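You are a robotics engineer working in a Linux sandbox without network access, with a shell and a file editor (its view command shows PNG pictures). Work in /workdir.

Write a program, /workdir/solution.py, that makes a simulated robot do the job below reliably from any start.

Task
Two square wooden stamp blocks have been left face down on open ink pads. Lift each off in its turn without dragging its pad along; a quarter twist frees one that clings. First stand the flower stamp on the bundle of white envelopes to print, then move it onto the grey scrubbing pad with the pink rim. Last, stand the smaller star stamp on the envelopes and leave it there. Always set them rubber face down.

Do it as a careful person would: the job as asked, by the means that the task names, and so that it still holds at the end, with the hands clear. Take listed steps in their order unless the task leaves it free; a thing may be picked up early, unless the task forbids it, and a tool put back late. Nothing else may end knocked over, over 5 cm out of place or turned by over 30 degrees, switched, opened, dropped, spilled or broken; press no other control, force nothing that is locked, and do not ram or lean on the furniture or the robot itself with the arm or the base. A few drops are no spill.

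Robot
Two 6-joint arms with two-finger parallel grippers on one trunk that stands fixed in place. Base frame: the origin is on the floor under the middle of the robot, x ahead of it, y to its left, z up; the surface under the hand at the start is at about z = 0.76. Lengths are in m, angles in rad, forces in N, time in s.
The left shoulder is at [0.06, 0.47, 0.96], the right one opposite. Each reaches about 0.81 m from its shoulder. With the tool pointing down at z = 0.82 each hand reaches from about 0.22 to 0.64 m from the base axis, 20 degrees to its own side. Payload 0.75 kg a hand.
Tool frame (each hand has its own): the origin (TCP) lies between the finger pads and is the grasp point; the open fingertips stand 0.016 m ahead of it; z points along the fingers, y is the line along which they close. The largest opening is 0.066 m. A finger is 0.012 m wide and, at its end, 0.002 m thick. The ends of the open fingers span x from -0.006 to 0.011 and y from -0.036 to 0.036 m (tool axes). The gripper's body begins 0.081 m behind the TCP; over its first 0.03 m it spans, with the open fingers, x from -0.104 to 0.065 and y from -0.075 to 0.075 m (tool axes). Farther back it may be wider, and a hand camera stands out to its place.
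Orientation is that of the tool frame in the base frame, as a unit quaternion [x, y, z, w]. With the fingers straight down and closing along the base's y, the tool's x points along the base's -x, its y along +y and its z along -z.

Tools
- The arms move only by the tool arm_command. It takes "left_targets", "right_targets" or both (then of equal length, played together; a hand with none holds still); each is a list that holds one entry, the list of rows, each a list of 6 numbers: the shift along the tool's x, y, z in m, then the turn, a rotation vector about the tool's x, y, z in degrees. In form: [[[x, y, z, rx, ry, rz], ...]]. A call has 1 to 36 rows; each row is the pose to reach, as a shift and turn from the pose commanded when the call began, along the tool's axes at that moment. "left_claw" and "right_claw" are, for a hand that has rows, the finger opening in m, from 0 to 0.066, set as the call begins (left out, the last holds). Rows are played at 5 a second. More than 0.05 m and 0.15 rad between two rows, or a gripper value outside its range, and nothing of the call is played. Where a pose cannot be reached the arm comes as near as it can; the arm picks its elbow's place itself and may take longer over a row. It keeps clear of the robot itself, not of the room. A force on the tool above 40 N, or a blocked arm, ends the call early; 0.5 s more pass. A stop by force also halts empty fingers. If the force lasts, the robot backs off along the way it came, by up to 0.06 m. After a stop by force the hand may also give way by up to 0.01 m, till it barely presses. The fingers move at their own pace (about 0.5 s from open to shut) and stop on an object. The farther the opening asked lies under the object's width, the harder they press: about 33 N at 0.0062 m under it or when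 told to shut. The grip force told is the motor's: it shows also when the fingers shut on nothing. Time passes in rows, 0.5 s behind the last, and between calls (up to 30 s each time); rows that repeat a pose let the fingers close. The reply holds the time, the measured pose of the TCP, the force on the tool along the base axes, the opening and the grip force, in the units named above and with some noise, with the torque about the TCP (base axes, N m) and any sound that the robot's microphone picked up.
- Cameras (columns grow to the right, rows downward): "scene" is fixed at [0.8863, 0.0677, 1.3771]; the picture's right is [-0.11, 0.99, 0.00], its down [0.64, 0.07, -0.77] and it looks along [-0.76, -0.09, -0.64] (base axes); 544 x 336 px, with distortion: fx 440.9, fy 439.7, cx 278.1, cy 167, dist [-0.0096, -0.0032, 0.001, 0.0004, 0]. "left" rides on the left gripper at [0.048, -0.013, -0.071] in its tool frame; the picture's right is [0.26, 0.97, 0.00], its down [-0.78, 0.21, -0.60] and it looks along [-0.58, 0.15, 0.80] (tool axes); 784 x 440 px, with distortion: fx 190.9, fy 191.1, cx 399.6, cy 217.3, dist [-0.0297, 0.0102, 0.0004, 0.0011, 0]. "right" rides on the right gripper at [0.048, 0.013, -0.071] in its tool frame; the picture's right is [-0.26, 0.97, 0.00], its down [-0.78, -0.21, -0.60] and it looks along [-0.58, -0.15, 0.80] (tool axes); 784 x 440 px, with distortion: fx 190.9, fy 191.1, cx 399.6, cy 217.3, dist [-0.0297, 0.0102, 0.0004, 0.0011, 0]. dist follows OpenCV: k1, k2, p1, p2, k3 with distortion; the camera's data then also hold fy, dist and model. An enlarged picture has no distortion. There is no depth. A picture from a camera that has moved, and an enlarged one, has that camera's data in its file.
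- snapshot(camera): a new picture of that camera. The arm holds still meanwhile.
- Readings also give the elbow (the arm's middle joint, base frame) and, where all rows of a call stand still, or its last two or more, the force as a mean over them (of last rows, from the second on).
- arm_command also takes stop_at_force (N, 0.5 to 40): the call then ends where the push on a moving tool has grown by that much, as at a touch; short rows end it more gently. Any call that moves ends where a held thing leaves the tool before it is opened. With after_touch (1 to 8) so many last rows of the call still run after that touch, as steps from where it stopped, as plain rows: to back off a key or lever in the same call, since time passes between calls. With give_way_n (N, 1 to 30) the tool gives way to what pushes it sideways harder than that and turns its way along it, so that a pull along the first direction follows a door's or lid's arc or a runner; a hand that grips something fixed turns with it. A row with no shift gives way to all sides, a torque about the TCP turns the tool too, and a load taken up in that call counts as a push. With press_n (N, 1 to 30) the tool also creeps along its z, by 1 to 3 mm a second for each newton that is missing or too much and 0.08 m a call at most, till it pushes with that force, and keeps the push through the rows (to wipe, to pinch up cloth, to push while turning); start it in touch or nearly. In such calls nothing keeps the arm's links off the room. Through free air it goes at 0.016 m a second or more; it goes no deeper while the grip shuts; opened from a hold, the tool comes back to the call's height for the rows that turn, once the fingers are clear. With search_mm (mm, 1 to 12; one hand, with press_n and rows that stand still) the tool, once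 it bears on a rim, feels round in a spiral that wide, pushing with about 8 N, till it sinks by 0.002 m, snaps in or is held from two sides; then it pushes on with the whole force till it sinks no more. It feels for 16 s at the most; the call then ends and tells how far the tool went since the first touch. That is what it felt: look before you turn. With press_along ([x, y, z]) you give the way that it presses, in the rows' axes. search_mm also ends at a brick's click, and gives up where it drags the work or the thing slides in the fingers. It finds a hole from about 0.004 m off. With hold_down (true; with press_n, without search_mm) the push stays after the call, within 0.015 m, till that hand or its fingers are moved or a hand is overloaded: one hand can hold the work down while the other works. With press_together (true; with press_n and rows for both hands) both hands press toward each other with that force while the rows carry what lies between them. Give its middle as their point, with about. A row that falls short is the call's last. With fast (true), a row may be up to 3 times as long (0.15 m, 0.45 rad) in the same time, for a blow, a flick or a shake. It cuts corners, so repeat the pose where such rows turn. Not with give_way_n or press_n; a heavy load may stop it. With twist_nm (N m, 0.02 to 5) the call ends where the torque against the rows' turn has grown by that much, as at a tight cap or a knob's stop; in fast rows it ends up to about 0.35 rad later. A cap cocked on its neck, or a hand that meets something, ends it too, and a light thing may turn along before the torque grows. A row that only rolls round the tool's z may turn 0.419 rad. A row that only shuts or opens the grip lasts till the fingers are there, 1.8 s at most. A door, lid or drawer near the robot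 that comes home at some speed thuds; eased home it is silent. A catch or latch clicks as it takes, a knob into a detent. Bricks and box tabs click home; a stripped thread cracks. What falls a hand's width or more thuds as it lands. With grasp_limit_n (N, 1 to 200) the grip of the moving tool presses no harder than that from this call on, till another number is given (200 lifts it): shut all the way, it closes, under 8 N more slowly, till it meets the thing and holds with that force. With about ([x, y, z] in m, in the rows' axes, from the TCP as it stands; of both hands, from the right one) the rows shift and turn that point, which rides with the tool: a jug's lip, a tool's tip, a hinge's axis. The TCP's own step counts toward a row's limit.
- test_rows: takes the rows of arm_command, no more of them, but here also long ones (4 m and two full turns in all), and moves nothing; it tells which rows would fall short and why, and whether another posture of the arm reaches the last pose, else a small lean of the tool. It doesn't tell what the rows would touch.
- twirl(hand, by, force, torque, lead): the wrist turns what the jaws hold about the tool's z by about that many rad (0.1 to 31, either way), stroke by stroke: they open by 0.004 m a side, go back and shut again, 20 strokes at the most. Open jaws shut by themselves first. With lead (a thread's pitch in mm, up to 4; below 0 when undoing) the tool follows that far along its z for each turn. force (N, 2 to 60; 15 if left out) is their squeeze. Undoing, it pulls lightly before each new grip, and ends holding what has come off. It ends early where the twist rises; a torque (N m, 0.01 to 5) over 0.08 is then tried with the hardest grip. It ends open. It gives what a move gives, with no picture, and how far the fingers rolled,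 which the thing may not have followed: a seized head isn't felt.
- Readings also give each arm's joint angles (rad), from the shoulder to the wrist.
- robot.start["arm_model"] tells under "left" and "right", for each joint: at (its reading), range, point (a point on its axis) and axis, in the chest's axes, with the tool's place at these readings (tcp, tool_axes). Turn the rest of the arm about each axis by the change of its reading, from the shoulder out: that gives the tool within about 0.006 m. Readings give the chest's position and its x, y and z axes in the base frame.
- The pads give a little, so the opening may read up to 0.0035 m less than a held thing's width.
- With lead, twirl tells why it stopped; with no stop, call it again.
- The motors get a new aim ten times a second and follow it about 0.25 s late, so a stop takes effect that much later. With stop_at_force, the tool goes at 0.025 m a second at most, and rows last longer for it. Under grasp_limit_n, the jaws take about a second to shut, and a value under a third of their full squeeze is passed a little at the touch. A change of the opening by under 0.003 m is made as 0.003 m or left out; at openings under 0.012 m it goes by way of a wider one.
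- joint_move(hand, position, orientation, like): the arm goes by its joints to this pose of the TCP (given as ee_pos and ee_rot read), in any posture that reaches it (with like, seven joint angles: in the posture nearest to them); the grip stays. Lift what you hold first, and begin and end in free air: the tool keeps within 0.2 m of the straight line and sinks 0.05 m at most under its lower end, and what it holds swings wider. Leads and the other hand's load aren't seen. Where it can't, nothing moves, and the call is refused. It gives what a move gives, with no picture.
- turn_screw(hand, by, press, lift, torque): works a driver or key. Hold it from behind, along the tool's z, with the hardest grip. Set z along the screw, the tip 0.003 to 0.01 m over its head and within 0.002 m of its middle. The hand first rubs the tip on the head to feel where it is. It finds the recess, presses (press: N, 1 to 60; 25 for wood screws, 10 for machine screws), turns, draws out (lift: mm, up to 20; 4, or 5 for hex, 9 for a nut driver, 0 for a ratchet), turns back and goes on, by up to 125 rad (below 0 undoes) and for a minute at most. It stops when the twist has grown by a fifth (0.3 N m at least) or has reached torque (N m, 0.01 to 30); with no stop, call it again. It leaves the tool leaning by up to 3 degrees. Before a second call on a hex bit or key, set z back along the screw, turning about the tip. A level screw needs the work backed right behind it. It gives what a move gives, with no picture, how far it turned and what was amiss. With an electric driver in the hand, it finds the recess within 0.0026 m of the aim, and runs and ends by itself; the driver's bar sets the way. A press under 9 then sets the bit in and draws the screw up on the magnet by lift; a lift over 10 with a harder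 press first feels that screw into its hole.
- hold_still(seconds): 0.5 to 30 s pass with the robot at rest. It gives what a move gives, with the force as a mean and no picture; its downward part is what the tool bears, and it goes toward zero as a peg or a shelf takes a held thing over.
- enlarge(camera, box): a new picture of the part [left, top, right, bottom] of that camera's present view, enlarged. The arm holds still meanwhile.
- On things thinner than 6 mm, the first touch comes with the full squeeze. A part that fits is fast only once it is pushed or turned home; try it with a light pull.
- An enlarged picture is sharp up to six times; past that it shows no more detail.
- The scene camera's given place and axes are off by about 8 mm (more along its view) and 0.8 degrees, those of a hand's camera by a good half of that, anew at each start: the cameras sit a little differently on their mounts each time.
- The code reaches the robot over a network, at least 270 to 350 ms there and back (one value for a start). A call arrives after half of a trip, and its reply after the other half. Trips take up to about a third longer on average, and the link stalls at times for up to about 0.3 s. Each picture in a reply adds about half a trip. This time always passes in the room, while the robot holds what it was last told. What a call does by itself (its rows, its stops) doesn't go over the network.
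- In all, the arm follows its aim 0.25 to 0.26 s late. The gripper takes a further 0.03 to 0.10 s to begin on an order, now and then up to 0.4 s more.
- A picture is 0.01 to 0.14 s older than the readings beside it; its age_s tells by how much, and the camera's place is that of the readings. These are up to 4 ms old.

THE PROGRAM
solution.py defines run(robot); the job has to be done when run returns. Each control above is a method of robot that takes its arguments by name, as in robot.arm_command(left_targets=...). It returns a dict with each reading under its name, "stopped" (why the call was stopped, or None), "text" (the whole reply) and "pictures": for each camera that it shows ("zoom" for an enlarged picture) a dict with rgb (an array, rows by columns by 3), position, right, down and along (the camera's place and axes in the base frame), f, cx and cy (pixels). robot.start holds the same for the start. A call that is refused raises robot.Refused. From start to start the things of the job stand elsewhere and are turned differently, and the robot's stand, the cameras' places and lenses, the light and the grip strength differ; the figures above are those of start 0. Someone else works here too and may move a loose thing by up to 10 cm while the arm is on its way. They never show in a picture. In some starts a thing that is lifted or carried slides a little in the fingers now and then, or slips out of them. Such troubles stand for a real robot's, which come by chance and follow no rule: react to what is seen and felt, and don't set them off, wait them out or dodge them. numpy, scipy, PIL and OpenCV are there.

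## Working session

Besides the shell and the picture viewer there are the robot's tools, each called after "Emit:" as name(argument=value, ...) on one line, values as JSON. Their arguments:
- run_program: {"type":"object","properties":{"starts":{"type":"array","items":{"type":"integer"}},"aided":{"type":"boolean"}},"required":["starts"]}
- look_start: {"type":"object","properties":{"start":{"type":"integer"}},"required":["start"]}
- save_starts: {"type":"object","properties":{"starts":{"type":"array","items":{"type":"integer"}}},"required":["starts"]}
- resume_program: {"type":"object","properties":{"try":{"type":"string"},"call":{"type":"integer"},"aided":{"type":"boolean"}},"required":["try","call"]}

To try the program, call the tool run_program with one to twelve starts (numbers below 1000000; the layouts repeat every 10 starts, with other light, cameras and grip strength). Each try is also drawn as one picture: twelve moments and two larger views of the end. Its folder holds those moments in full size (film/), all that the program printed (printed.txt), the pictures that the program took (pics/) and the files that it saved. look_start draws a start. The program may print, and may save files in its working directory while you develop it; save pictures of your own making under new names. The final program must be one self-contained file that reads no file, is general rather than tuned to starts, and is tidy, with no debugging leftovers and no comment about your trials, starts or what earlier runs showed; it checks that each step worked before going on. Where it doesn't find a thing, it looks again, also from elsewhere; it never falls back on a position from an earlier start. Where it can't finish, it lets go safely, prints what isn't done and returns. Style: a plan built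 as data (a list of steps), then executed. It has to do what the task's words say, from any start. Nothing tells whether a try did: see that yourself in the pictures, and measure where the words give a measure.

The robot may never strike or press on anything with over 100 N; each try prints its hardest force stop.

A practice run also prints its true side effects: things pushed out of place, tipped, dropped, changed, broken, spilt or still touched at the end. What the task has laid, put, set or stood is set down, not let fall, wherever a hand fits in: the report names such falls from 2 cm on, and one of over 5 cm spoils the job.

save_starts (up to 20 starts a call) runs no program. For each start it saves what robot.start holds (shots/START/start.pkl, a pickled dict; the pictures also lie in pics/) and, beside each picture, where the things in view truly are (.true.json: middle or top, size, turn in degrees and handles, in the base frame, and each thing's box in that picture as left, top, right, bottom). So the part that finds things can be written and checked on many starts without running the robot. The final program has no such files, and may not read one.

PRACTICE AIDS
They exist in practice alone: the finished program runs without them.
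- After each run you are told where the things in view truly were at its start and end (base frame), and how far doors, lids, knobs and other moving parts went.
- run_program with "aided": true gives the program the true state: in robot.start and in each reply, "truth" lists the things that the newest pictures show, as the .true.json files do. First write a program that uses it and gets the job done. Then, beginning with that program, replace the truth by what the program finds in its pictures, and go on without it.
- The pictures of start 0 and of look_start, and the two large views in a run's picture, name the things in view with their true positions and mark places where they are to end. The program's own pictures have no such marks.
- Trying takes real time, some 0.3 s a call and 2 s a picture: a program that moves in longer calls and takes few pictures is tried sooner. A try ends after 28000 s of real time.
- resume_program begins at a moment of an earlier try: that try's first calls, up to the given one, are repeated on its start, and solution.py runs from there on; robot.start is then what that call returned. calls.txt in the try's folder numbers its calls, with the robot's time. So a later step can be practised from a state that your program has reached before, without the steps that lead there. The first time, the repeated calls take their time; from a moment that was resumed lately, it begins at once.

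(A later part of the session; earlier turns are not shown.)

View /workdir/view/t.png

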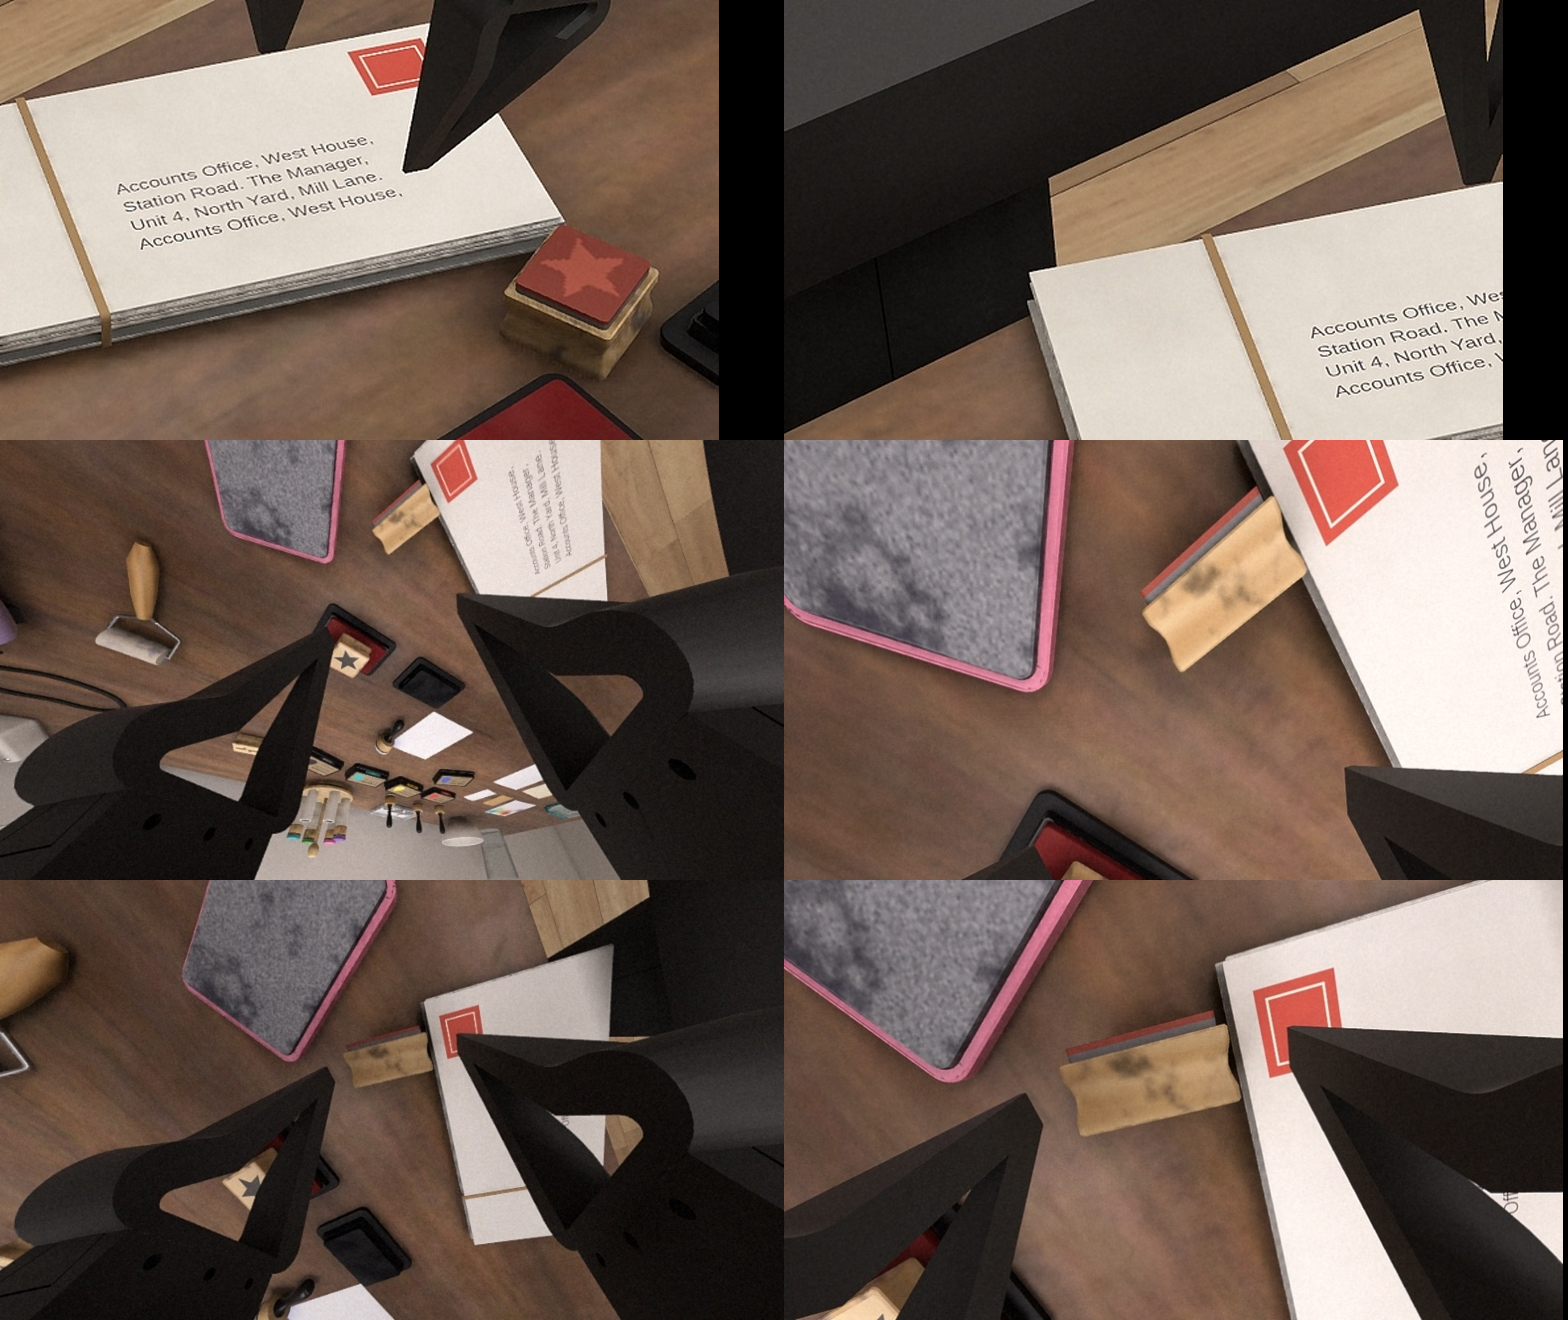

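```bash
cd /workdir && ls && cat build.sh && wc -l src/* && cat src/a_head.py src/b_view.py src/c2_slab.py
```

```text
build.sh
cal0.py
col.py
dev.py
fing0.py
fing1.py
fing2.py
fing3.py
kin0.py
lag.py
lg.py
lib0.py
lib1.py
mont.py
mounts.py
old
pics
rect0.py
rect1.py
runs
shots
showlog.py
solution.py
src
start0
sub.py
t1.py
t10.py
t11.py
t12.py
t13.py
t14.py
t15.py
t16.py
t2.py
t3.py
t4.py
t5.py
t6.py
t7.py
t8.py
t9.py
truth.py
view
vis0.py
#!/bin/bash
cd /workdir/src
cat a_head.py b_view.py c2_slab.py c1_stamp.py d_arm.py e_hand.py f_job.py > ../solution.py
if [ "$1" = spy ]; then cat x_spy.py >> ../solution.py; fi
cd ..; python3 -c "import ast;ast.parse(open('solution.py').read())"; python3 -m pyflakes solution.py 2>/dev/null; wc -l solution.py
  192 src/a_head.py
  112 src/b_view.py
  174 src/c1_stamp.py
  110 src/c2_slab.py
  239 src/d_arm.py
  195 src/e_hand.py
  312 src/f_job.py
   19 src/x_drop.py
   75 src/x_exp1.py
   48 src/x_spy.py
 1476 total
"""Print with two rubber stamps and put them away.

The flower stamp goes from its ink pad onto the envelopes and from there onto the
scrubbing pad; the star stamp goes from its ink pad onto the envelopes.

The arms' readings are several millimetres and degrees off, so every grasp and every
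set-down is aimed with the camera of the hand that does it. Lengths are in metres,
headings and tilts in degrees, joint angles in radians.
"""
from dataclasses import dataclass
from itertools import product, takewhile

import cv2
import numpy as np
from scipy.spatial.transform import Rotation


# ---------------------------------------------------------------- the job

@dataclass(frozen=True)
class Stamp:
    name: str
    side: float
    points: int             # how often the motif on its top repeats in a full turn
    height: float = 0.024


@dataclass(frozen=True)
class Slab:
    name: str
    length: float
    width: float
    height: float = 0.014


@dataclass(frozen=True)
class Step:
    stamp: Stamp
    onto: Slab
    aside: float = 0.0      # how far left of the slab's middle, so that two prints keep apart

    def __str__(self):
        return f"stand the {self.stamp.name} on the {self.onto.name}"


FLOWER = Stamp("flower stamp", 0.046, 6)
STAR = Stamp("star stamp", 0.038, 5)
ENVELOPES = Slab("envelopes", 0.224, 0.114)
SCRUBBER = Slab("scrubbing pad", 0.135, 0.095)
INK_PAD = Slab("ink pad", 0.096, 0.069, 0.015)
STAMPS, SLABS = (FLOWER, STAR), (ENVELOPES, SCRUBBER)

PLAN = [
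    Step(FLOWER, ENVELOPES, aside=-0.02),
    Step(FLOWER, SCRUBBER),
    Step(STAR, ENVELOPES, aside=0.015),
]

TABLE_Z = 0.76
WORK_AREA = ((0.14, 0.68), (-0.42, 0.42))


class Setback(Exception):
    """A step went wrong in a way that a fresh attempt may mend."""


# ---------------------------------------------------------------- geometry

UP = np.array([0.0, 0.0, 1.0])


def turn(axis, degrees):
    return Rotation.from_euler(axis, degrees, degrees=True).as_matrix()


def rotvec(matrix):
    return Rotation.from_matrix(matrix).as_rotvec()


def from_rotvec(vector):
    return cv2.Rodrigues(np.asarray(vector, float))[0]


def orthonormal(matrix):
    u, _, vt = np.linalg.svd(matrix)
    return u @ vt


def wrap(degrees, period=360.0):
    return (degrees + period / 2) % period - period / 2


def bearing(vector):
    return float(np.degrees(np.arctan2(vector[1], vector[0])))


def apart(a, b):
    """The distance between points as seen from above."""
    return np.linalg.norm((a - b)[..., :2], axis=-1)


def levelling(normal):
    """The shortest rotation that makes this direction point up."""
    axis = np.cross(normal, UP)
    return from_rotvec(axis / max(np.linalg.norm(axis), 1e-9) * np.arccos(np.clip(normal[2], -1, 1)))


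def tool_axes(heading, tilt):
    """Fingers down, then swung forward by the tilt toward the heading."""
    return turn("z", heading) @ turn("y", -tilt) @ np.diag([-1.0, 1.0, -1.0])


def tool_heading(pose):
    return bearing(np.cross(pose.axes[:, 1], UP))


def tool_tilt(pose):
    forward = np.cross(pose.axes[:, 1], UP)
    return float(np.degrees(np.arctan2(pose.axes[:, 2] @ forward, -pose.axes[2, 2])))


def tool_roll(pose):
    return float(np.degrees(np.arcsin(np.clip(pose.axes[2, 1], -1, 1))))


def plane_grid(xs, ys):
    x, y = np.meshgrid(xs, ys)
    return np.stack([x, y, np.zeros_like(x)], axis=-1)


@dataclass
class Pose:
    """A place and its axes; for a thing, the middle of its top face."""
    at: np.ndarray
    axes: np.ndarray

    def __matmul__(self, other):
        return Pose(self.point(other.at), self.axes @ other.axes)

    def inverse(self):
        return Pose(-self.axes.T @ self.at, self.axes.T)

    def point(self, local):
        return self.at + np.asarray(local) @ self.axes.T

    def local(self, point):
        return (np.asarray(point) - self.at) @ self.axes

    def shifted(self, shift):
        return Pose(self.at + shift, self.axes)

    def raised(self, height):
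        return self.shifted(height * UP)

    def turned(self, rotation, about):
        return Pose(about + rotation @ (self.at - about), rotation @ self.axes)

    def spun(self, degrees):
        """Turned about its own z."""
        return Pose(self.at, self.axes @ turn("z", degrees))

    def squared_to(self, other):
        """Of its four quarter turns, the one that lies most like the other pose."""
        return max((self.spun(90 * k) for k in range(4)), key=lambda pose: (pose.axes * other.axes).sum())

    def towards(self, other, step, angle):
        """Even steps along the straight way to the other pose, which is the last."""
        shift, spin = other.at - self.at, rotvec(other.axes @ self.axes.T)
        count = int(np.ceil(max(np.linalg.norm(shift) / step, np.linalg.norm(spin) / angle, 1)))
        return [Pose(self.at + shift * k / count, from_rotvec(spin * k / count) @ self.axes)
                for k in range(1, count + 1)]

    @property
    def heading(self):
        return bearing(self.axes[:, 0])

    @property
    def slope(self):
        return float(np.degrees(np.arccos(np.clip(self.axes[2, 2], -1, 1))))


def block_corners(stamp, top, margin=0.0):
    half = stamp.side / 2 + margin
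    return top.point(list(product((-half, half), (-half, half), (-stamp.height - margin, margin))))


def inset(slab, pose, points):
    """How far points lie inside the outline of a slab in this pose."""
    local = np.abs(pose.local(points))
    return np.minimum(slab.length / 2 - local[..., 0], slab.width / 2 - local[..., 1])


# ---------------------------------------------------------------- pictures

class View:
    """A picture together with the pose and lens of its camera."""

    def __init__(self, picture):
        self.rgb = picture["rgb"].astype(np.float32)
        self.size = np.array(self.rgb.shape[1::-1])
        self.clear = np.ones(self.rgb.shape[:2], np.float32)
        self.camera = Pose(np.array(picture["position"], float),
                           orthonormal(np.column_stack([picture["right"], picture["down"], picture["along"]])))
        self.focal = np.array([picture["f"], picture.get("fy", picture["f"])])
        self.centre = np.array([picture["cx"], picture["cy"]])
        self.distortion = picture.get("dist", np.zeros(5))

    def project(self, points):
        local = self.camera.local(points)
        depth = np.maximum(local[..., 2], 1e-6)
        x, y = local[..., 0] / depth, local[..., 1] / depth
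        k1, k2, p1, p2, k3 = self.distortion
        r2 = np.minimum(x * x + y * y, 9.0)
        radial = 1 + r2 * (k1 + r2 * (k2 + r2 * k3))
        pixels = np.stack([x * radial + 2 * p1 * x * y + p2 * (r2 + 2 * x * x),
                           y * radial + 2 * p2 * x * y + p1 * (r2 + 2 * y * y)], axis=-1)
        pixels = np.clip(pixels * self.focal + self.centre, -1e4, 1e4)
        return np.where(depth[..., None] > 0.01, pixels, -1e4)

    def sample(self, grid):
        """The colours at a grid of points; black outside the picture."""
        return pick(self.rgb, self.project(grid))

    def shows(self, grid):
        return pick(self.clear, self.project(grid)) > 0.99

    def hide(self, corners):
        """Mark the part of the picture which a body with these corners covers."""
        pixels = self.project(corners).astype(np.int32)
        if np.abs(pixels).max() < 1e4:
            cv2.fillConvexPoly(self.clear, cv2.convexHull(pixels), 0.0)

    def onto_level(self, point, z):
        """Where the line of sight through the point meets the level z."""
        ray = point - self.camera.at
        return self.camera.at + ray * (z - self.camera.at[2]) / ray[2]

    def box_around(self, point, radius):
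        """The part of the picture to enlarge in order to see this spot."""
        half = radius * self.focal[0] / max(self.camera.local(point)[2], 0.03)
        half = np.clip(half * self.size / self.size[1], self.size / 12, self.size / 2)
        middle = np.clip(self.project(point), half, self.size - half)
        return [int(v) for v in (*(middle - half), *(middle + half))]


def pick(image, pixels):
    pixels = pixels.astype(np.float32)
    return cv2.remap(image, pixels[..., 0], pixels[..., 1], cv2.INTER_LINEAR)


def blur(image, sigma):
    return cv2.GaussianBlur(image, (0, 0), sigma)


def brightness(rgb):
    return rgb[..., :2].mean(axis=-1)


# ---------------------------------------------------------------- the fingers in their own camera

OPEN = 0.066
FINGERTIP = np.array([0.0025, 0.0, 0.016])      # the middle between the fingers' ends, in tool axes


def finger_edges():
    """Points on the six edges that outline the open fingertips, and the edges' directions."""
    corners = np.array([[0.0091, 0.0104, -0.02], [0.0051, 0.0024, 0], [0.0051, 0.0004, 0],
                        [-0.0051, 0.0004, 0], [-0.0091, 0.0004, -0.02]]) + [0, OPEN / 2, 0]
    along = np.linspace(0.1, 0.9, 12)[:, None]
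    points, directions = [], []
    for side, first in product((-1, 1), (0, 2, 3)):
        start, end = FINGERTIP + corners[first:first + 2] * [1, side, 1]
        points.append(start + along * (end - start))
        directions.append(np.tile(side * (start - end), (len(along), 1)))
    return np.vstack(points), np.vstack(directions)


def find_mount(view, tool, silhouette):
    """How far a hand's camera sits from its given place, in tool axes.

    That is the shift which lays the fingertips' outline over their dark shape in the
    silhouette. None if one of the edges does not stand out against what lies behind it.
    """
    points, directions = finger_edges()
    points, directions = tool.point(points), directions @ tool.axes.T
    tangents = view.project(points + 0.01 * directions) - view.project(points)
    millimetre = view.focal[0] / 100
    outward = millimetre * tangents[:, ::-1] * [1, -1] / np.linalg.norm(tangents, axis=1, keepdims=True)
    light = np.log(silhouette + 15)

    def contrast(shifts, reach):
        pixels = view.project(points - (shifts @ view.camera.axes.T)[:, None])
        image = blur(light, 0.6 * reach * millimetre)
        return np.clip(pick(image, pixels + reach * outward) - pick(image, pixels - reach * outward), -0.7, 0.7)

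    best = np.zeros(3)
    for spans, step, reach in (((0.016, 0.016, 0.03), 0.0015, 1.5), ((0.003,) * 3, 0.0004, 0.6),
                               ((0.0008,) * 3, 0.0001, 0.4)):
        shifts = best + np.array(list(product(*(np.arange(-span, span + 1e-9, step) for span in spans))))
        best = shifts[contrast(shifts, reach).mean(axis=1).argmax()]
    edges = contrast(best[None], 0.8).reshape(6, -1).mean(axis=1)
    return tool.axes.T @ view.camera.axes @ best if edges.min() > 0.3 else None


# ---------------------------------------------------------------- finding things by their colours

class Colours:
    """What each cell of a level grid shows, judged against the brown of the table.

    A cell in none of the classes is hidden by the robot or lies outside the picture.
    """

    def __init__(self, view, points, usable=True):
        light, warmth, magenta = self.tones(view.rgb[::3, ::3])
        brown = (warmth > 0.3) & (warmth < 0.7) & (np.abs(magenta) < 0.1) & (light > 35)
        table_light = np.median(light[brown]) if brown.mean() > 0.01 else np.percentile(light, 95) / 2.6
        light, warmth, magenta = self.tones(view.sample(points))
        light = light / np.float32(table_light) * (view.shows(points) & usable)
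        plain = np.abs(magenta) < 0.12
        neutral = plain & (np.abs(warmth) < 0.22)
        self.table = plain & (warmth > 0.3) & (light > 0.5) & (light < 1.5)
        self.white = neutral & (light > 1.75)
        self.grey = neutral & (light > 0.95) & (light < 2.1)
        self.pink = (magenta > 0.16) & (warmth > 0.1) & (warmth < 0.7) & (light > 0.75)
        self.warm = plain & (warmth > 0.17)
        self.wood = self.warm & (light > 1.5)
        self.light, self.magenta = light, magenta

    @staticmethod
    def tones(rgb):
        red, green, blue = np.moveaxis(np.log(rgb + 2), -1, 0)
        return rgb.mean(axis=-1), red - blue, (red + blue) / 2 - green


def work_grid(cell, z):
    (x0, x1), (y0, y1) = WORK_AREA
    return plane_grid(np.arange(x0, x1, cell), np.arange(y0, y1, cell)) + z * UP


def wooden_spots(view):
    """Where the picture shows patches of pale wood, the most stamp-like first."""
    cell = 0.002
    grid = work_grid(cell, TABLE_Z + INK_PAD.height + FLOWER.height)
    wood = cv2.morphologyEx(Colours(view, grid).wood.astype(np.uint8), cv2.MORPH_CLOSE, np.ones((5, 5)))
    count, labels = cv2.connectedComponents(cv2.morphologyEx(wood, cv2.MORPH_OPEN, np.ones((5, 5))))
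    spots = []
    for label in range(1, count):
        cells = grid[labels == label]
        narrow, wide = np.sqrt(12 * np.linalg.eigvalsh(np.cov(cells[:, :2].T)))
        if narrow > 0.012 and wide < 0.11:
            spots.append((abs(narrow - 0.042) + abs(wide - 0.048), cells.mean(axis=0)))
    return [at for _, at in sorted(spots, key=lambda spot: spot[0])]


@dataclass
class Sighting:
    pose: Pose
    seen: float         # the share of the slab's top that shows its proper colour
    wrong: float        # the share of it that shows bare table


def find_slab(view, slab, expected=None):
    """The likeliest pose of the envelopes or the scrubbing pad, which may be partly hidden.

    Where the picture leaves the pose open, it keeps close to the expected one.
    """
    cell = 0.003
    grid = work_grid(cell, TABLE_Z + slab.height)
    seen_steeply = apart(grid, view.camera.at) < 3 * (view.camera.at[2] - grid[..., 2])
    colours = Colours(view, grid, seen_steeply)
    if slab is ENVELOPES:
        proper = colours.white
        evidence = (proper - 3.0 * colours.table, proper - 3.0 * colours.table, -2.0 * proper)
    else:
        proper = colours.grey
        evidence = (0.5 * proper - 3.0 * colours.table - 2.0 * colours.pink - 1.0 * (colours.light > 2.2),
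                    6.0 * colours.pink - 3.0 * colours.table - 1.0 * proper, 0.5 * colours.table)
    evidence = [layer.astype(np.float32) for layer in evidence]
    reach = int(np.hypot(slab.length, slab.width) / 2 / cell) + 6
    offsets = plane_grid(*[np.arange(-reach, reach + 1) * cell] * 2)
    best = (-np.inf, None)
    for heading in np.arange(0, 180, 3.0):
        depth = inset(slab, Pose(np.zeros(3), turn("z", heading)), offsets)
        zones = [np.clip((depth - low) / cell + 0.5, 0, 1) - np.clip((depth - high) / cell + 0.5, 0, 1)
                 for low, high in ((0.006, 1.0), (0.0, 0.006), (-0.012, 0.0))]
        score = sum(cv2.filter2D(layer, -1, zone.astype(np.float32), borderType=cv2.BORDER_CONSTANT)
                    for layer, zone in zip(evidence, zones))
        if expected is not None:
            score -= 400 * apart(grid, expected.at)
            score -= 0.3 * abs(wrap(heading - expected.heading, 180))
        peak = np.unravel_index(score.argmax(), score.shape)
        if score[peak] > best[0]:
            best = (score[peak], Pose(grid[peak], turn("z", heading)))
    pose = best[1]
    depth = inset(slab, pose, grid)
    top, rim = depth > 0.006, np.abs(depth - 0.003) < 0.005
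    cells = (slab.length - 0.012) * (slab.width - 0.012) / cell ** 2
    seen = (proper & top).sum() / cells
    if slab is SCRUBBER:
        seen = min(2 * seen, 4 * (colours.pink & rim).sum() / max(rim.sum(), 1))
    return Sighting(pose, float(seen), float((colours.table & top).sum() / cells))


def pad_came_along(before, after, top):
    """Whether the ink pad under a stamp has risen with the hand between two of its pictures."""
    ticks = np.arange(-0.07, 0.07, 0.001)
    spots = plane_grid(ticks, ticks) + [*top.at[:2], TABLE_Z + 0.005]
    carried = (after.camera @ before.camera.inverse()).point(spots)
    usable = before.shows(spots) & after.shows(spots) & after.shows(carried)
    table = Colours(before, spots).table
    if_it_stayed, if_it_came = ((usable & (Colours(after, grid).table != table)).sum() for grid in (spots, carried))
    return if_it_came < if_it_stayed
```

```bash
cd /workdir && cat src/c1_stamp.py
```

```text
# ---------------------------------------------------------------- finding a stamp by its motif

def draw_motif(stamp, half, cells, angle=0.0):
    """The picture on the stamp's top, dark on light, over a square of that half size."""
    ticks = ((np.arange(4 * cells) + 0.5) / (2 * cells) - 1) * half
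    x, y = np.meshgrid(ticks, ticks)
    radius, sector = np.hypot(x, y), np.pi / stamp.points
    phase = np.abs((np.arctan2(y, x) - np.radians(angle) + sector) % (2 * sector) - sector)
    x, y = radius * np.cos(phase), radius * np.sin(phase)
    if stamp is FLOWER:
        ink = (radius < 0.00455) | (np.abs(np.hypot(x - 0.0119, y) - 0.00565) < 0.0005)
    else:
        tip, notch = 0.01525, 0.0065
        ink = (x - tip) * notch * np.sin(sector) + y * (tip - notch * np.cos(sector)) < 0
    return cv2.resize((~ink).astype(np.float32), (cells, cells), interpolation=cv2.INTER_AREA)


def label_half(stamp):
    return stamp.side / 2 - 0.0033


def dark_marks(image):
    """Brightness against its surroundings, with shading and glare taken out."""
    return np.minimum(blur(image, 0.8) / blur(image, 5), 1.15)


def motif_candidates(view, stamp, around, span, count=3):
    """Rough poses at which the picture, laid flat about a pose, resembles the motif."""
    cell = 0.001
    ticks = np.arange(-span, span, cell)
    grid = around.point(plane_grid(ticks, ticks))
    flat = dark_marks(brightness(view.sample(grid)) + 5)
    patterned = (blur(flat ** 2, 9) - blur(flat, 9) ** 2 > 0.05 ** 2) & (blur(Colours(view, grid).light, 9) > 0.4)
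    found = []
    for scale, angle in product((0.8, 0.9, 1.0, 1.1, 1.22), np.arange(0, 360 / stamp.points, 12)):
        cells = 2 * round(0.92 * label_half(stamp) * scale / cell)
        template = dark_marks(draw_motif(stamp, cells * cell / scale / 2, cells, angle) + 0.4)
        scores = cv2.matchTemplate(flat, template, cv2.TM_CCOEFF_NORMED)
        _, score, _, corner = cv2.minMaxLoc(scores * patterned[cells // 2:, cells // 2:][:len(scores), :len(scores)])
        seen = around.point([*((np.array(corner) + (cells - 1) / 2) * cell - span), 0])
        found.append((score, seen, Pose(view.camera.at + (seen - view.camera.at) / scale,
                                        around.axes @ turn("z", angle))))
    chosen = []
    for score, seen, pose in sorted(found, key=lambda entry: -entry[0]):
        if score > 0.35 and all(np.linalg.norm(seen - other) > 0.004 for other, _ in chosen):
            chosen.append((seen, pose))
    return [pose for _, pose in chosen[:count]]


def align_motif(view, stamp, pose):
    """Refine all six freedoms of a rough pose; gives the pose and its likeness, up to 1."""
    cells, half = 64, label_half(stamp)
    ticks = ((np.arange(cells) + 0.5) / cells * 2 - 1) * half
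    grid = plane_grid(ticks, ticks)
    disc = np.linalg.norm(grid, axis=-1) < half
    motif, first_axes = draw_motif(stamp, half, cells), pose.axes
    units = np.array([1e-4] * 3 + [6e-3] * 3)
    grey = brightness(view.rgb)

    def detail(image, sigma):
        image = blur(image, sigma)
        values = (image - blur(image, 9))[disc]
        return (values - values.mean()) / (values.std() * np.sqrt(values.size) + 1e-9)

    def nudged(change):
        return Pose(pose.at + change[:3], from_rotvec(change[3:]) @ pose.axes)

    for sigma, stiffness in ((2.5, 0.3), (1.0, 0.03)):
        wanted = detail(motif, sigma)

        def misfit(trial):
            seen = detail(pick(grey, view.project(trial.point(grid))), sigma)
            return np.r_[seen - wanted, stiffness * trial.axes[:, 2] @ first_axes[:, :2]]

        for _ in range(15):
            slopes = np.column_stack([(misfit(nudged(unit)) - misfit(nudged(-unit))) / 2 for unit in np.diag(units)])
            step = -np.linalg.solve(slopes.T @ slopes + 1e-6 * np.eye(6), slopes.T @ misfit(pose))
            pose = nudged(step * units)
            if np.abs(step).max() < 0.1:
                break
    return pose, 1 - float((misfit(pose)[:-2] ** 2).sum()) / 2


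def square_up(view, stamp, pose):
    """Of the turns that leave the motif the same, take the one whose square fits the block."""
    along = np.linspace(-0.42, 0.42, 15) * stamp.side

    def outline_contrast(axes):
        total = 0.0
        for quarter in range(4):
            strips = plane_grid(along, stamp.side / 2 + np.array([-0.003, 0.002]))
            inner, outer = np.log(view.sample(Pose(pose.at, axes @ turn("z", 90 * quarter)).point(strips)) + 15)
            yellower = (inner - outer) @ [0.5, 0.5, -1.0]
            total += np.clip(np.abs(inner - outer).mean(axis=-1) + 2 * np.abs(yellower), 0, 0.6).mean()
            total -= np.abs(inner - np.median(inner, axis=0)).mean()
        return total

    turns = [pose.axes @ turn("z", 360 / stamp.points * k) for k in range(stamp.points)]
    return Pose(pose.at, max(turns, key=outline_contrast))


def find_stamp(view, stamp, around, span):
    """The pose of a stamp that shows its motif within the span about a pose, or None."""
    for rough in motif_candidates(view, stamp, around, span):
        pose, likeness = align_motif(view, stamp, rough)
        if likeness > (0.9 if stamp is FLOWER else 0.96) and np.linalg.norm(pose.at - rough.at) < 0.2:
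            return square_up(view, stamp, pose).squared_to(around)
    return None


# ---------------------------------------------------------------- finding a stamp that has fallen

RUBBER = 0.004      # the thickness of the red rubber and its backing
LEANINGS = [turn("z", way) @ turn("y", 25) for way in range(0, 360, 45)]    # as on the edge of a slab


def on_side(heading):
    """The axes of a stamp that stands on a side, with its x upward and its motif facing the heading."""
    return turn("z", heading) @ turn("y", 90) @ turn("z", 180)


def side_marks(view, stamp, places, heading):
    """How well the picture shows a stamp that stands on a side, for each of the places.

    From above, that is a bar of pale wood with a red strip along it. Gives by how much the bar's
    four edges stand out, and how much redder its rubber side is than its motif side.
    """
    wood, half = stamp.height - RUBBER, stamp.side / 2
    long, short = np.linspace(-0.8, 0.8, 5) * half, np.linspace(-0.8, -0.2, 5) * wood

    def colours_at(height, *rows):
        probes = np.array([(height, y, z) for ys, zs in rows for z in zs for y in ys])
        return Colours(view, places[:, None] + probes @ on_side(heading).T)

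    def paleness(height, *rows):
        colours = colours_at(height, *rows)
        return np.log(np.clip(colours.light * colours.warm, 0.6, 2.5))

    inside = paleness(half, (np.linspace(0.002 - half, half - 0.002, 7), (-0.002, -wood / 2, 0.002 - wood)))
    outline = (long, (0.002, -wood - 0.002)), ([-half - 0.002], short), ([half + 0.002], short)
    outside = np.minimum(paleness(half, *outline), paleness(-half, *outline)).reshape(-1, 4, 5)
    strips = colours_at(half - 0.002, (long, (0.001 - stamp.height, RUBBER - 0.001)))
    red = np.clip(strips.magenta, 0, 0.3).reshape(-1, 2, 5).mean(axis=2)
    return inside.mean(axis=1, keepdims=True) - outside.mean(axis=2), red[:, 0] - red[:, 1]


def find_tipped(view, stamp, around, span):
    """The pose of a stamp that stands on a side within the span about a pose, or None."""
    def best(centres, reach, step, headings):
        ticks = np.arange(-reach, reach + step / 2, step)
        places = np.vstack([centre + plane_grid(ticks, ticks).reshape(-1, 3) for centre in centres])
        fits = []
        for heading in headings:
            edges, red = side_marks(view, stamp, places, heading)
            scores = edges.mean(axis=1) + edges.min(axis=1) + red
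            k = scores.argmax()
            fits.append((scores[k], places[k], heading, edges[k].min(), red[k]))
        return max(fits, key=lambda fit: fit[0])[1:]

    half = stamp.side / 2
    place, heading, _, _ = best([np.array([*around.at[:2], TABLE_Z + half])], span, 0.003, range(0, 360, 12))
    centres = [view.onto_level(place + half * UP, TABLE_Z + ground + stamp.side) - half * UP
               for ground in (0.0, INK_PAD.height)]
    place, heading, edge, red = best(centres, 0.014, 0.001, heading + np.r_[-12:13:3, 168:193:3])
    return Pose(place, on_side(heading)).squared_to(around) if edge > 0.45 and red > 0.12 else None


def find_fallen(view, stamp, around, span):
    """The pose of a stamp that may stand level, lean on an edge or stand on a side; or None."""
    for axes in (np.eye(3), *LEANINGS):
        top = find_stamp(view, stamp, Pose(around.at, axes), span)
        if top is not None:
            return top.squared_to(around)
    return find_tipped(view, stamp, around, span)
```

```bash
cd /workdir && cat src/d_arm.py src/e_hand.py
```

```text
# ---------------------------------------------------------------- one arm

JOINTS = [0, 1, 3, 4, 5, 6]     # the third of the seven readings is a dummy
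SHOULDER = 1
# A joint's aim has to lead it: against the arm's weight, and against friction in the way that it turns.
# The shoulder's figures are for each metre that the wrist stands out.
WEIGHT_LEAD = np.array([0.0, -0.055, -0.0045, 0.0, 0.002, 0.0])
FRICTION_LEAD = np.array([0.003, 0.043, 0.007, 0.002, 0.003, 0.003])
TRAVEL_Z = 0.87     # an empty hand goes from place to place above this


def aloft(pose):
    return pose.raised(max(0.0, TRAVEL_Z - pose.at[2]))


class Kinematics:
    def __init__(self, start, side):
        model = start["arm_model"][side]
        chest = Pose(np.array(start["chest position"]), np.array(start["chest axes"]).T)
        self.zero = np.array(model["at"])[JOINTS]
        self.limits = np.array(model["range"])[JOINTS].T
        self.points = chest.point(np.array(model["point"])[JOINTS])
        self.axes = np.array(model["axis"])[JOINTS] @ chest.axes.T
        self.axes /= np.linalg.norm(self.axes, axis=1, keepdims=True)
        self.tool = Pose(chest.point(model["tcp"]), orthonormal(chest.axes @ np.array(model["tool_axes"]).T))
        self.shoulder, elbow, wrist = self.points[[SHOULDER, 2, 4]]
        self.hand_length = np.linalg.norm(self.tool.at - wrist)
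        self.arm_length = np.linalg.norm(elbow - self.shoulder) + np.linalg.norm(wrist - elbow)

    def shoulder_to_wrist(self, pose):
        return pose.point([0, 0, -self.hand_length]) - self.shoulder

    def strain(self, pose):
        """Nought while elbow and wrist stay well bent; about 100 where either is all but straight.

        A straight elbow turns the joints' friction into false force stops; a straight wrist flips over.
        """
        span = self.shoulder_to_wrist(pose)
        length = np.linalg.norm(span)
        dip = np.degrees(np.arccos(min(length / self.arm_length, 1.0)) - np.arcsin(span[2] / length))
        _, aside, above = pose.axes[:, 2] @ turn("z", bearing(span)) @ turn("y", dip)
        return 4000 * max(0.0, length + 0.04 - self.arm_length) + 400 * max(0.0, 0.3 + above - 0.5 * abs(aside))

    def forward(self, joints):
        """The tool's pose and the Jacobian."""
        link, points, axes = Pose(np.zeros(3), np.eye(3)), [], []
        for axis, point, angle in zip(self.axes, self.points, joints - self.zero):
            points.append(link.point(point))
            axes.append(link.axes @ axis)
            rotation = from_rotvec(axis * angle)
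            link = link @ Pose(point - rotation @ point, rotation)
        tool = link @ self.tool
        return tool, np.vstack([np.cross(axes, tool.at - np.array(points)).T, np.array(axes).T])

    def inverse(self, pose, joints):
        """The joint angles that come nearest to a pose, in the posture of the given ones."""
        span = self.shoulder_to_wrist(pose)
        pose = pose.shifted(span * min(0.0, (self.arm_length - 0.006) / np.linalg.norm(span) - 1))
        for _ in range(40):
            tool, jacobian = self.forward(joints)
            error = np.r_[pose.at - tool.at, cv2.Rodrigues(pose.axes @ tool.axes.T)[0].ravel()]
            if np.abs(error).max() < 1e-4:
                return joints
            step = np.linalg.solve(jacobian.T @ jacobian + 1e-6 * np.eye(6), jacobian.T @ error)
            joints = np.clip(joints + step * min(1.0, 0.3 / np.abs(step).max()), *self.limits)
        raise Setback("a pose is out of the arm's reach")


class Arm:
    """Moves one hand. Its poses are the readings with the hand's measured lean taken out."""

    def __init__(self, robot, side):
        self.robot, self.side = robot, side
        self.model = Kinematics(robot.start, side)
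        self.lean = np.eye(3)
        self.ways = np.zeros(6)     # in which way each joint last turned
        self.droop = 0.0            # how much lower the hand hangs than the leads allow for
        self.note(robot.start)
        self.lose_command()

    def note(self, reply):
        self.reading = Pose(np.array(reply[f"{self.side}_ee_pos"]),
                            Rotation.from_quat(reply[f"{self.side}_ee_rot"]).as_matrix())
        self.posture = reply[f"{self.side}_joint angles"]
        self.joints = np.array(self.posture)[JOINTS]
        self.width = reply[f"{self.side}_width"]
        self.support = reply[f"{self.side}_contact_force"][2]

    @property
    def pose(self):
        return Pose(self.reading.at, self.lean @ self.reading.axes)

    def as_read(self, pose):
        return Pose(pose.at, self.lean.T @ pose.axes)

    def distance_to(self, point):
        return apart(point, self.model.shoulder)

    def heading_to(self, point):
        return bearing(point - self.model.shoulder)

    def swing(self, pose):
        """How far a pose is turned aside from pointing straight away from the shoulder."""
        return wrap(tool_heading(pose) - self.heading_to(pose.at))

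    def strain(self, pose):
        """The worst on the way from this pose up to the height for travelling."""
        worst = max(self.model.strain(self.as_read(each)) for each in (pose, aloft(pose)))
        return worst + 3 * max(0.0, abs(self.swing(pose)) - 90)

    def lose_command(self):
        self.command, self.command_known = self.reading, False

    def anchor(self):
        """In free air: command an absolute pose, so that later rows start from a known one."""
        if self.command_known:
            return
        pose = self.reading
        try:
            self.note(self.robot.joint_move(
                hand=self.side, position=pose.at.tolist(), like=self.posture,
                orientation=Rotation.from_matrix(pose.axes).as_quat().tolist()))
        except self.robot.Refused:
            return
        self.command, self.command_known = pose, True

    def play(self, aims, **options):
        for first in range(0, len(aims), 36):
            batch = aims[first:first + 36]
            rows = [np.r_[row.at, np.degrees(rotvec(row.axes))].tolist()
                    for row in (self.command.inverse() @ aim for aim in batch)]
            try:
                reply = self.robot.arm_command(**{f"{self.side}_targets": [rows]}, **options)
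            except self.robot.Refused as refusal:
                raise Setback(f"a move of the {self.side} arm was refused: {refusal}") from None
            self.note(reply)
            self.command = batch[-1]
            if reply["stopped"]:
                self.lose_command()
                raise Setback(f"the {self.side} arm was stopped: {reply['stopped']}")

    def aim_for(self, joints):
        lead = WEIGHT_LEAD + FRICTION_LEAD * self.ways
        lead[SHOULDER] *= np.linalg.norm(self.model.shoulder_to_wrist(self.model.forward(joints)[0])[:2])
        return self.model.forward(joints + lead)[0].raised(self.droop)

    def follow(self, path):
        """Go along the poses, with each joint's lead added to its aim."""
        joints, earlier, aims = self.joints, self.joints, [self.command]
        for pose in path:
            joints = self.model.inverse(self.as_read(pose), joints)
            turning = np.abs(joints - earlier) > 0.002
            self.ways = np.where(turning, np.sign(joints - earlier), self.ways)
            earlier = np.where(turning, joints, earlier)
            aims += aims[-1].towards(self.aim_for(joints), 0.048, 0.145)
        self.play(aims[1:] + aims[-1:])
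        if np.linalg.norm(self.reading.at - path[-1].at) > 0.035:
            self.lose_command()
            raise Setback(f"the {self.side} arm fell short of its aim")

    def move(self, pose, step):
        """Go straight to a pose, so far in each row."""
        self.follow(self.pose.towards(pose, step, 0.12))

    def glide(self, pose, step):
        """A move through free air, from which the arm learns how low it hangs."""
        self.move(pose, step)
        if self.command_known:
            self.droop += 0.6 * np.clip(pose.at[2] - self.pose.at[2], -0.012, 0.012)

    def settle(self, pose, step, tolerance=0.002):
        """Go to a pose and take out what the soft joints leave over, without bearing down on anything."""
        correction = np.zeros(3)
        for _ in range(4):
            self.move(pose.shifted(correction), step)
            miss = pose.at - self.pose.at
            held_up = miss[2] < -0.004 and correction[2] < -0.002
            if held_up or np.linalg.norm(miss * [1, 1, 0.6]) < tolerance:
                return
            correction = np.clip(correction + 0.7 * miss, [-0.008, -0.008, -0.003], 0.008)

    def rise_to(self, z, step=0.015):
        """Go straight up until the hand is at least about this high."""
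        goal = self.pose.raised(z - self.pose.at[2])
        for extra in (0.0, 0.002, 0.005, 0.01):
            if self.pose.at[2] > z - 0.003:
                return
            self.glide(goal.raised(extra), step)

    def relax(self):
        """Stay put, but stop pressing on whatever the hand touches."""
        self.ways = np.zeros(6)
        self.play(self.command.towards(self.aim_for(self.joints), 0.048, 0.145))

    def claw(self, width):
        self.play([self.command] * 4, **{f"{self.side}_claw": width})


# ---------------------------------------------------------------- cameras

class Camera:
    def __init__(self, robot, name):
        self.robot, self.name = robot, name

    def look(self):
        return View(self.robot.snapshot(camera=self.name)["pictures"][self.name])

    def enlarge(self, box):
        return View(self.robot.enlarge(camera=self.name, box=box)["pictures"]["zoom"])


class HandCamera(Camera):
    """Gives its pictures the camera's pose as it is relative to the true fingers."""

    def __init__(self, robot, arm):
        super().__init__(robot, arm.side)
        self.arm = arm
        self.mount = None
        # Over several pictures, only the open fingers stay dark.
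        self.silhouette = View(robot.start["pictures"][arm.side]).rgb[..., 0]

    def look(self):
        view = super().look()
        if self.mount is None and self.arm.width > OPEN - 0.001:
            self.silhouette = np.maximum(self.silhouette, view.rgb[..., 0])
            self.mount = find_mount(view, self.arm.reading, self.silhouette)
        return self.corrected(view)

    def enlarge(self, box):
        return self.corrected(super().enlarge(box))

    def corrected(self, view):
        tool = self.arm.reading
        if self.mount is not None:
            view.camera = view.camera.shifted(tool.axes @ self.mount)
        view.camera = view.camera.turned(self.arm.lean, tool.at)
        return view


# ---------------------------------------------------------------- handling a stamp

HOVER = 0.035           # so far over a grasp, the fingertips are clear of the stamp's top
TILT_RANGE = (-30, 45)  # within it, the gripper's body stays off the table
SWINGS = range(-75, 76, 15)
SLIGHT_SLOPE = 9


def grasp_on_stamp(tilt):
    """The tool's pose in a stamp's axes: its sides held low, with the fingertips clear of its face."""
    angle, axes = np.radians(tilt), tool_axes(0, tilt)
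    tip = np.array([0.007 * np.sin(2 * angle), 0, 0.007 * abs(np.sin(angle)) - 0.017])
    return Pose(tip - axes @ FINGERTIP, axes)


class Hand(Arm):
    """An arm with its camera and with the stamp that it holds."""

    def __init__(self, robot, side):
        super().__init__(robot, side)
        self.camera = HandCamera(robot, self)
        self.rest = Pose(np.array([0.32, np.copysign(0.33, self.model.shoulder[1]), 1.02]), tool_axes(0, 0))
        self.stamp = None
        self.in_hand = None     # the held stamp's pose in tool axes
        self.taken_from = None  # the point that it stood on

    def travel(self, pose):
        self.rise_to(TRAVEL_Z)
        self.anchor()
        self.glide(pose, step=0.03)

    def park(self):
        if np.linalg.norm(self.pose.at - self.rest.at) > 0.03:
            self.travel(self.rest)

    def go_to_see(self, point, distance):
        """Go where the camera sees this point clear of the fingers."""
        tilted = (tool_axes(self.heading_to(point), tilt) for tilt in range(0, TILT_RANGE[1] + 1, 5))
        self.travel(min((aloft(Pose(point - axes @ [0.025, 0, distance], axes)) for axes in tilted), key=self.strain))

    def sight(self, stamp, around, span):
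        """Look at a stamp that stands near the hand.

        A slight slope of its top is the hand's own lean, and is taken out of the readings.
        """
        view = self.camera.look()
        top = (find_stamp(view, stamp, around, span)
               or find_fallen(self.camera.enlarge(view.box_around(around.at, 0.07)), stamp, around, 0.05))
        if top is None:
            raise Setback(f"the {self.side} hand does not see the {stamp.name} where it was")
        if top.slope < SLIGHT_SLOPE:
            correction = levelling(top.axes[:, 2])
            self.lean = correction @ self.lean
            top, view.camera = top.turned(correction, self.pose.at), view.camera.turned(correction, self.pose.at)
        view.hide(block_corners(stamp, top, 0.004))
        return top, view

    def close_in(self, stamp, top, grasp):
        """Bring the open fingers round the stamp, aiming anew from each picture."""
        self.travel(aloft((top @ grasp).raised(HOVER)))
        self.settle((top @ grasp).raised(HOVER), step=0.012)
        top = self.home_on(stamp, top, grasp, HOVER, slack=0.004)
        height = self.descend(top @ grasp)
        sees_top = grasp.axes[2, 2] < -np.cos(np.radians(37))   # a flatter hand now sees it edge-on
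        return self.home_on(stamp, top, grasp, height, slack=0.003) if sees_top else top

    def descend(self, pose):
        """Go down to a pose; gives how far above it the hand stays because a finger meets a slab's edge."""
        self.settle(pose, step=0.012)
        short = self.pose.at[2] - pose.at[2]
        if short < 0.004:
            return 0.0
        if short > 0.01:
            raise Setback("the fingers come down on something")
        self.settle(pose.raised(short + 0.002), step=0.012)
        return short + 0.002

    def home_on(self, stamp, top, grasp, height, slack):
        """Look and correct until the hand stands at this height over the grasp."""
        for _ in range(5):
            top, _ = self.sight(stamp, top, 0.12)
            miss = np.abs(top.local(self.pose.at - height * UP) - grasp.at)
            if (miss < [2 * slack, slack, slack]).all():
                return top
            if miss.max() > (0.03 if height >= HOVER else 0.012):
                raise Setback(f"the {stamp.name} is no longer where the hand aimed")
            self.settle((top @ grasp).raised(height), step=0.012)
        raise Setback(f"the {self.side} hand does not come to rest at the {stamp.name}")

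    def grip(self, stamp, top):
        self.claw(0.0)
        self.stamp, self.in_hand = stamp, self.pose.inverse() @ top
        self.taken_from = np.array([*top.at[:2], self.underside(self.pose)])
        self.check_hold()

    def holds(self):
        return self.stamp is not None and -0.005 < self.width - self.stamp.side < 0.004

    def check_hold(self):
        if not self.holds():
            raise Setback(f"the fingers do not hold the {self.stamp.name}")

    def look_past_load(self):
        """Take a picture, see how the stamp now lies in the fingers, and mark what it hides."""
        self.check_hold()
        view = self.camera.look()
        top = find_stamp(view, self.stamp, self.pose @ self.in_hand, 0.04)
        if top is not None:
            self.in_hand = self.pose.inverse() @ top
        view.hide(block_corners(self.stamp, self.pose @ self.in_hand, 0.004))
        return view

    def look_behind_load(self):
        """The same with all of the picture hidden from the fingertips on."""
        view = self.look_past_load()
        view.hide(self.pose.point(list(product((0.012, -0.03), np.linspace(-0.15, 0.15, 13), (0.016,)))))
        return view

    def underside(self, pose):
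        """How high the held stamp's lowest corner is with the hand in this pose."""
        return block_corners(self.stamp, pose @ self.in_hand)[:, 2].min()

    def lift_to(self, z, step=0.01):
        self.rise_to(self.pose.at[2] + z - self.underside(self.pose), step)
        self.check_hold()

    def lift_off(self, from_ink):
        """Lift the stamp a little. If its pad comes along, set it back and twist it free."""
        for _ in range(3):
            before = self.look_behind_load()
            top, in_hand = self.pose @ self.in_hand, self.in_hand
            self.lift_to(self.taken_from[2] + 0.01, step=0.005)
            after = self.look_behind_load()
            if from_ink and pad_came_along(before, after, top):
                self.set_back()
                self.twist()
            elif in_hand.local(self.in_hand.at)[2] < -0.005:
                self.set_back()
                self.let_go(f"the {self.stamp.name} has slid in the fingers")
            else:
                return
        self.let_go("the ink pad clings to its stamp")

    def set_back(self):
        if self.holds():
            self.touch_down(self.pose.raised(self.taken_from[2] - self.underside(self.pose)))

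    def twist(self):
        """A quarter turn about the stamp's upright axis, and back in case the pad has turned with it."""
        start, middle = self.pose, (self.pose @ self.in_hand).at
        angles = np.linspace(0, -np.copysign(90, self.swing(start)), 16)[1:]
        sweep = (start.turned(turn("z", angle), middle) for angle in angles)
        way_out = [start, *takewhile(lambda pose: self.strain(pose) < 100, sweep)]
        self.follow(way_out + way_out[::-1])

    def standing_pose(self, spot, wished_swing=0.0):
        """The hand's pose in which the held stamp stands on the spot.

        It stands level, or as nearly so as the hand may tilt, and then comes flat on being let go.
        """
        top = self.pose @ self.in_hand
        level = self.pose.turned(levelling(top.axes[:, 2]), top.at)
        excess = tool_tilt(level) - np.clip(tool_tilt(level), *TILT_RANGE)
        level = level.turned(from_rotvec(level.axes[:, 1] * np.radians(excess)), top.at)
        level = level.shifted([*(spot - top.at)[:2], spot[2] - self.underside(level)])

        def cost(pose):
            swing = self.swing(pose)
            return self.strain(pose) + 0.3 * abs(swing - wished_swing) + 0.06 * abs(swing - self.swing(self.pose))

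        return min((level.turned(turn("z", self.heading_to(spot) + swing - tool_heading(level)), spot)
                    for swing in (wished_swing, *SWINGS)), key=cost)

    def touch_down(self, pose):
        """Lower the stamp in small steps until the hand no longer follows."""
        self.settle(pose.raised(0.009), step=0.008, tolerance=0.004)
        in_free_air = self.support
        for depth in np.arange(0.003, 0.03, 0.004):
            self.move(pose.raised(-depth), step=0.004)
            self.check_hold()
            lag = self.pose.at[2] - pose.at[2] + depth
            if lag > (0.003 if self.support > in_free_air + 5 else 0.006):
                return self.relax()
        raise Setback(f"the {self.stamp.name} meets nothing to stand on")

    def let_go(self, reason):
        self.release()
        raise Setback(reason)

    def release(self):
        self.stamp = None
        if self.width < OPEN - 0.002:
            self.claw(OPEN)
```

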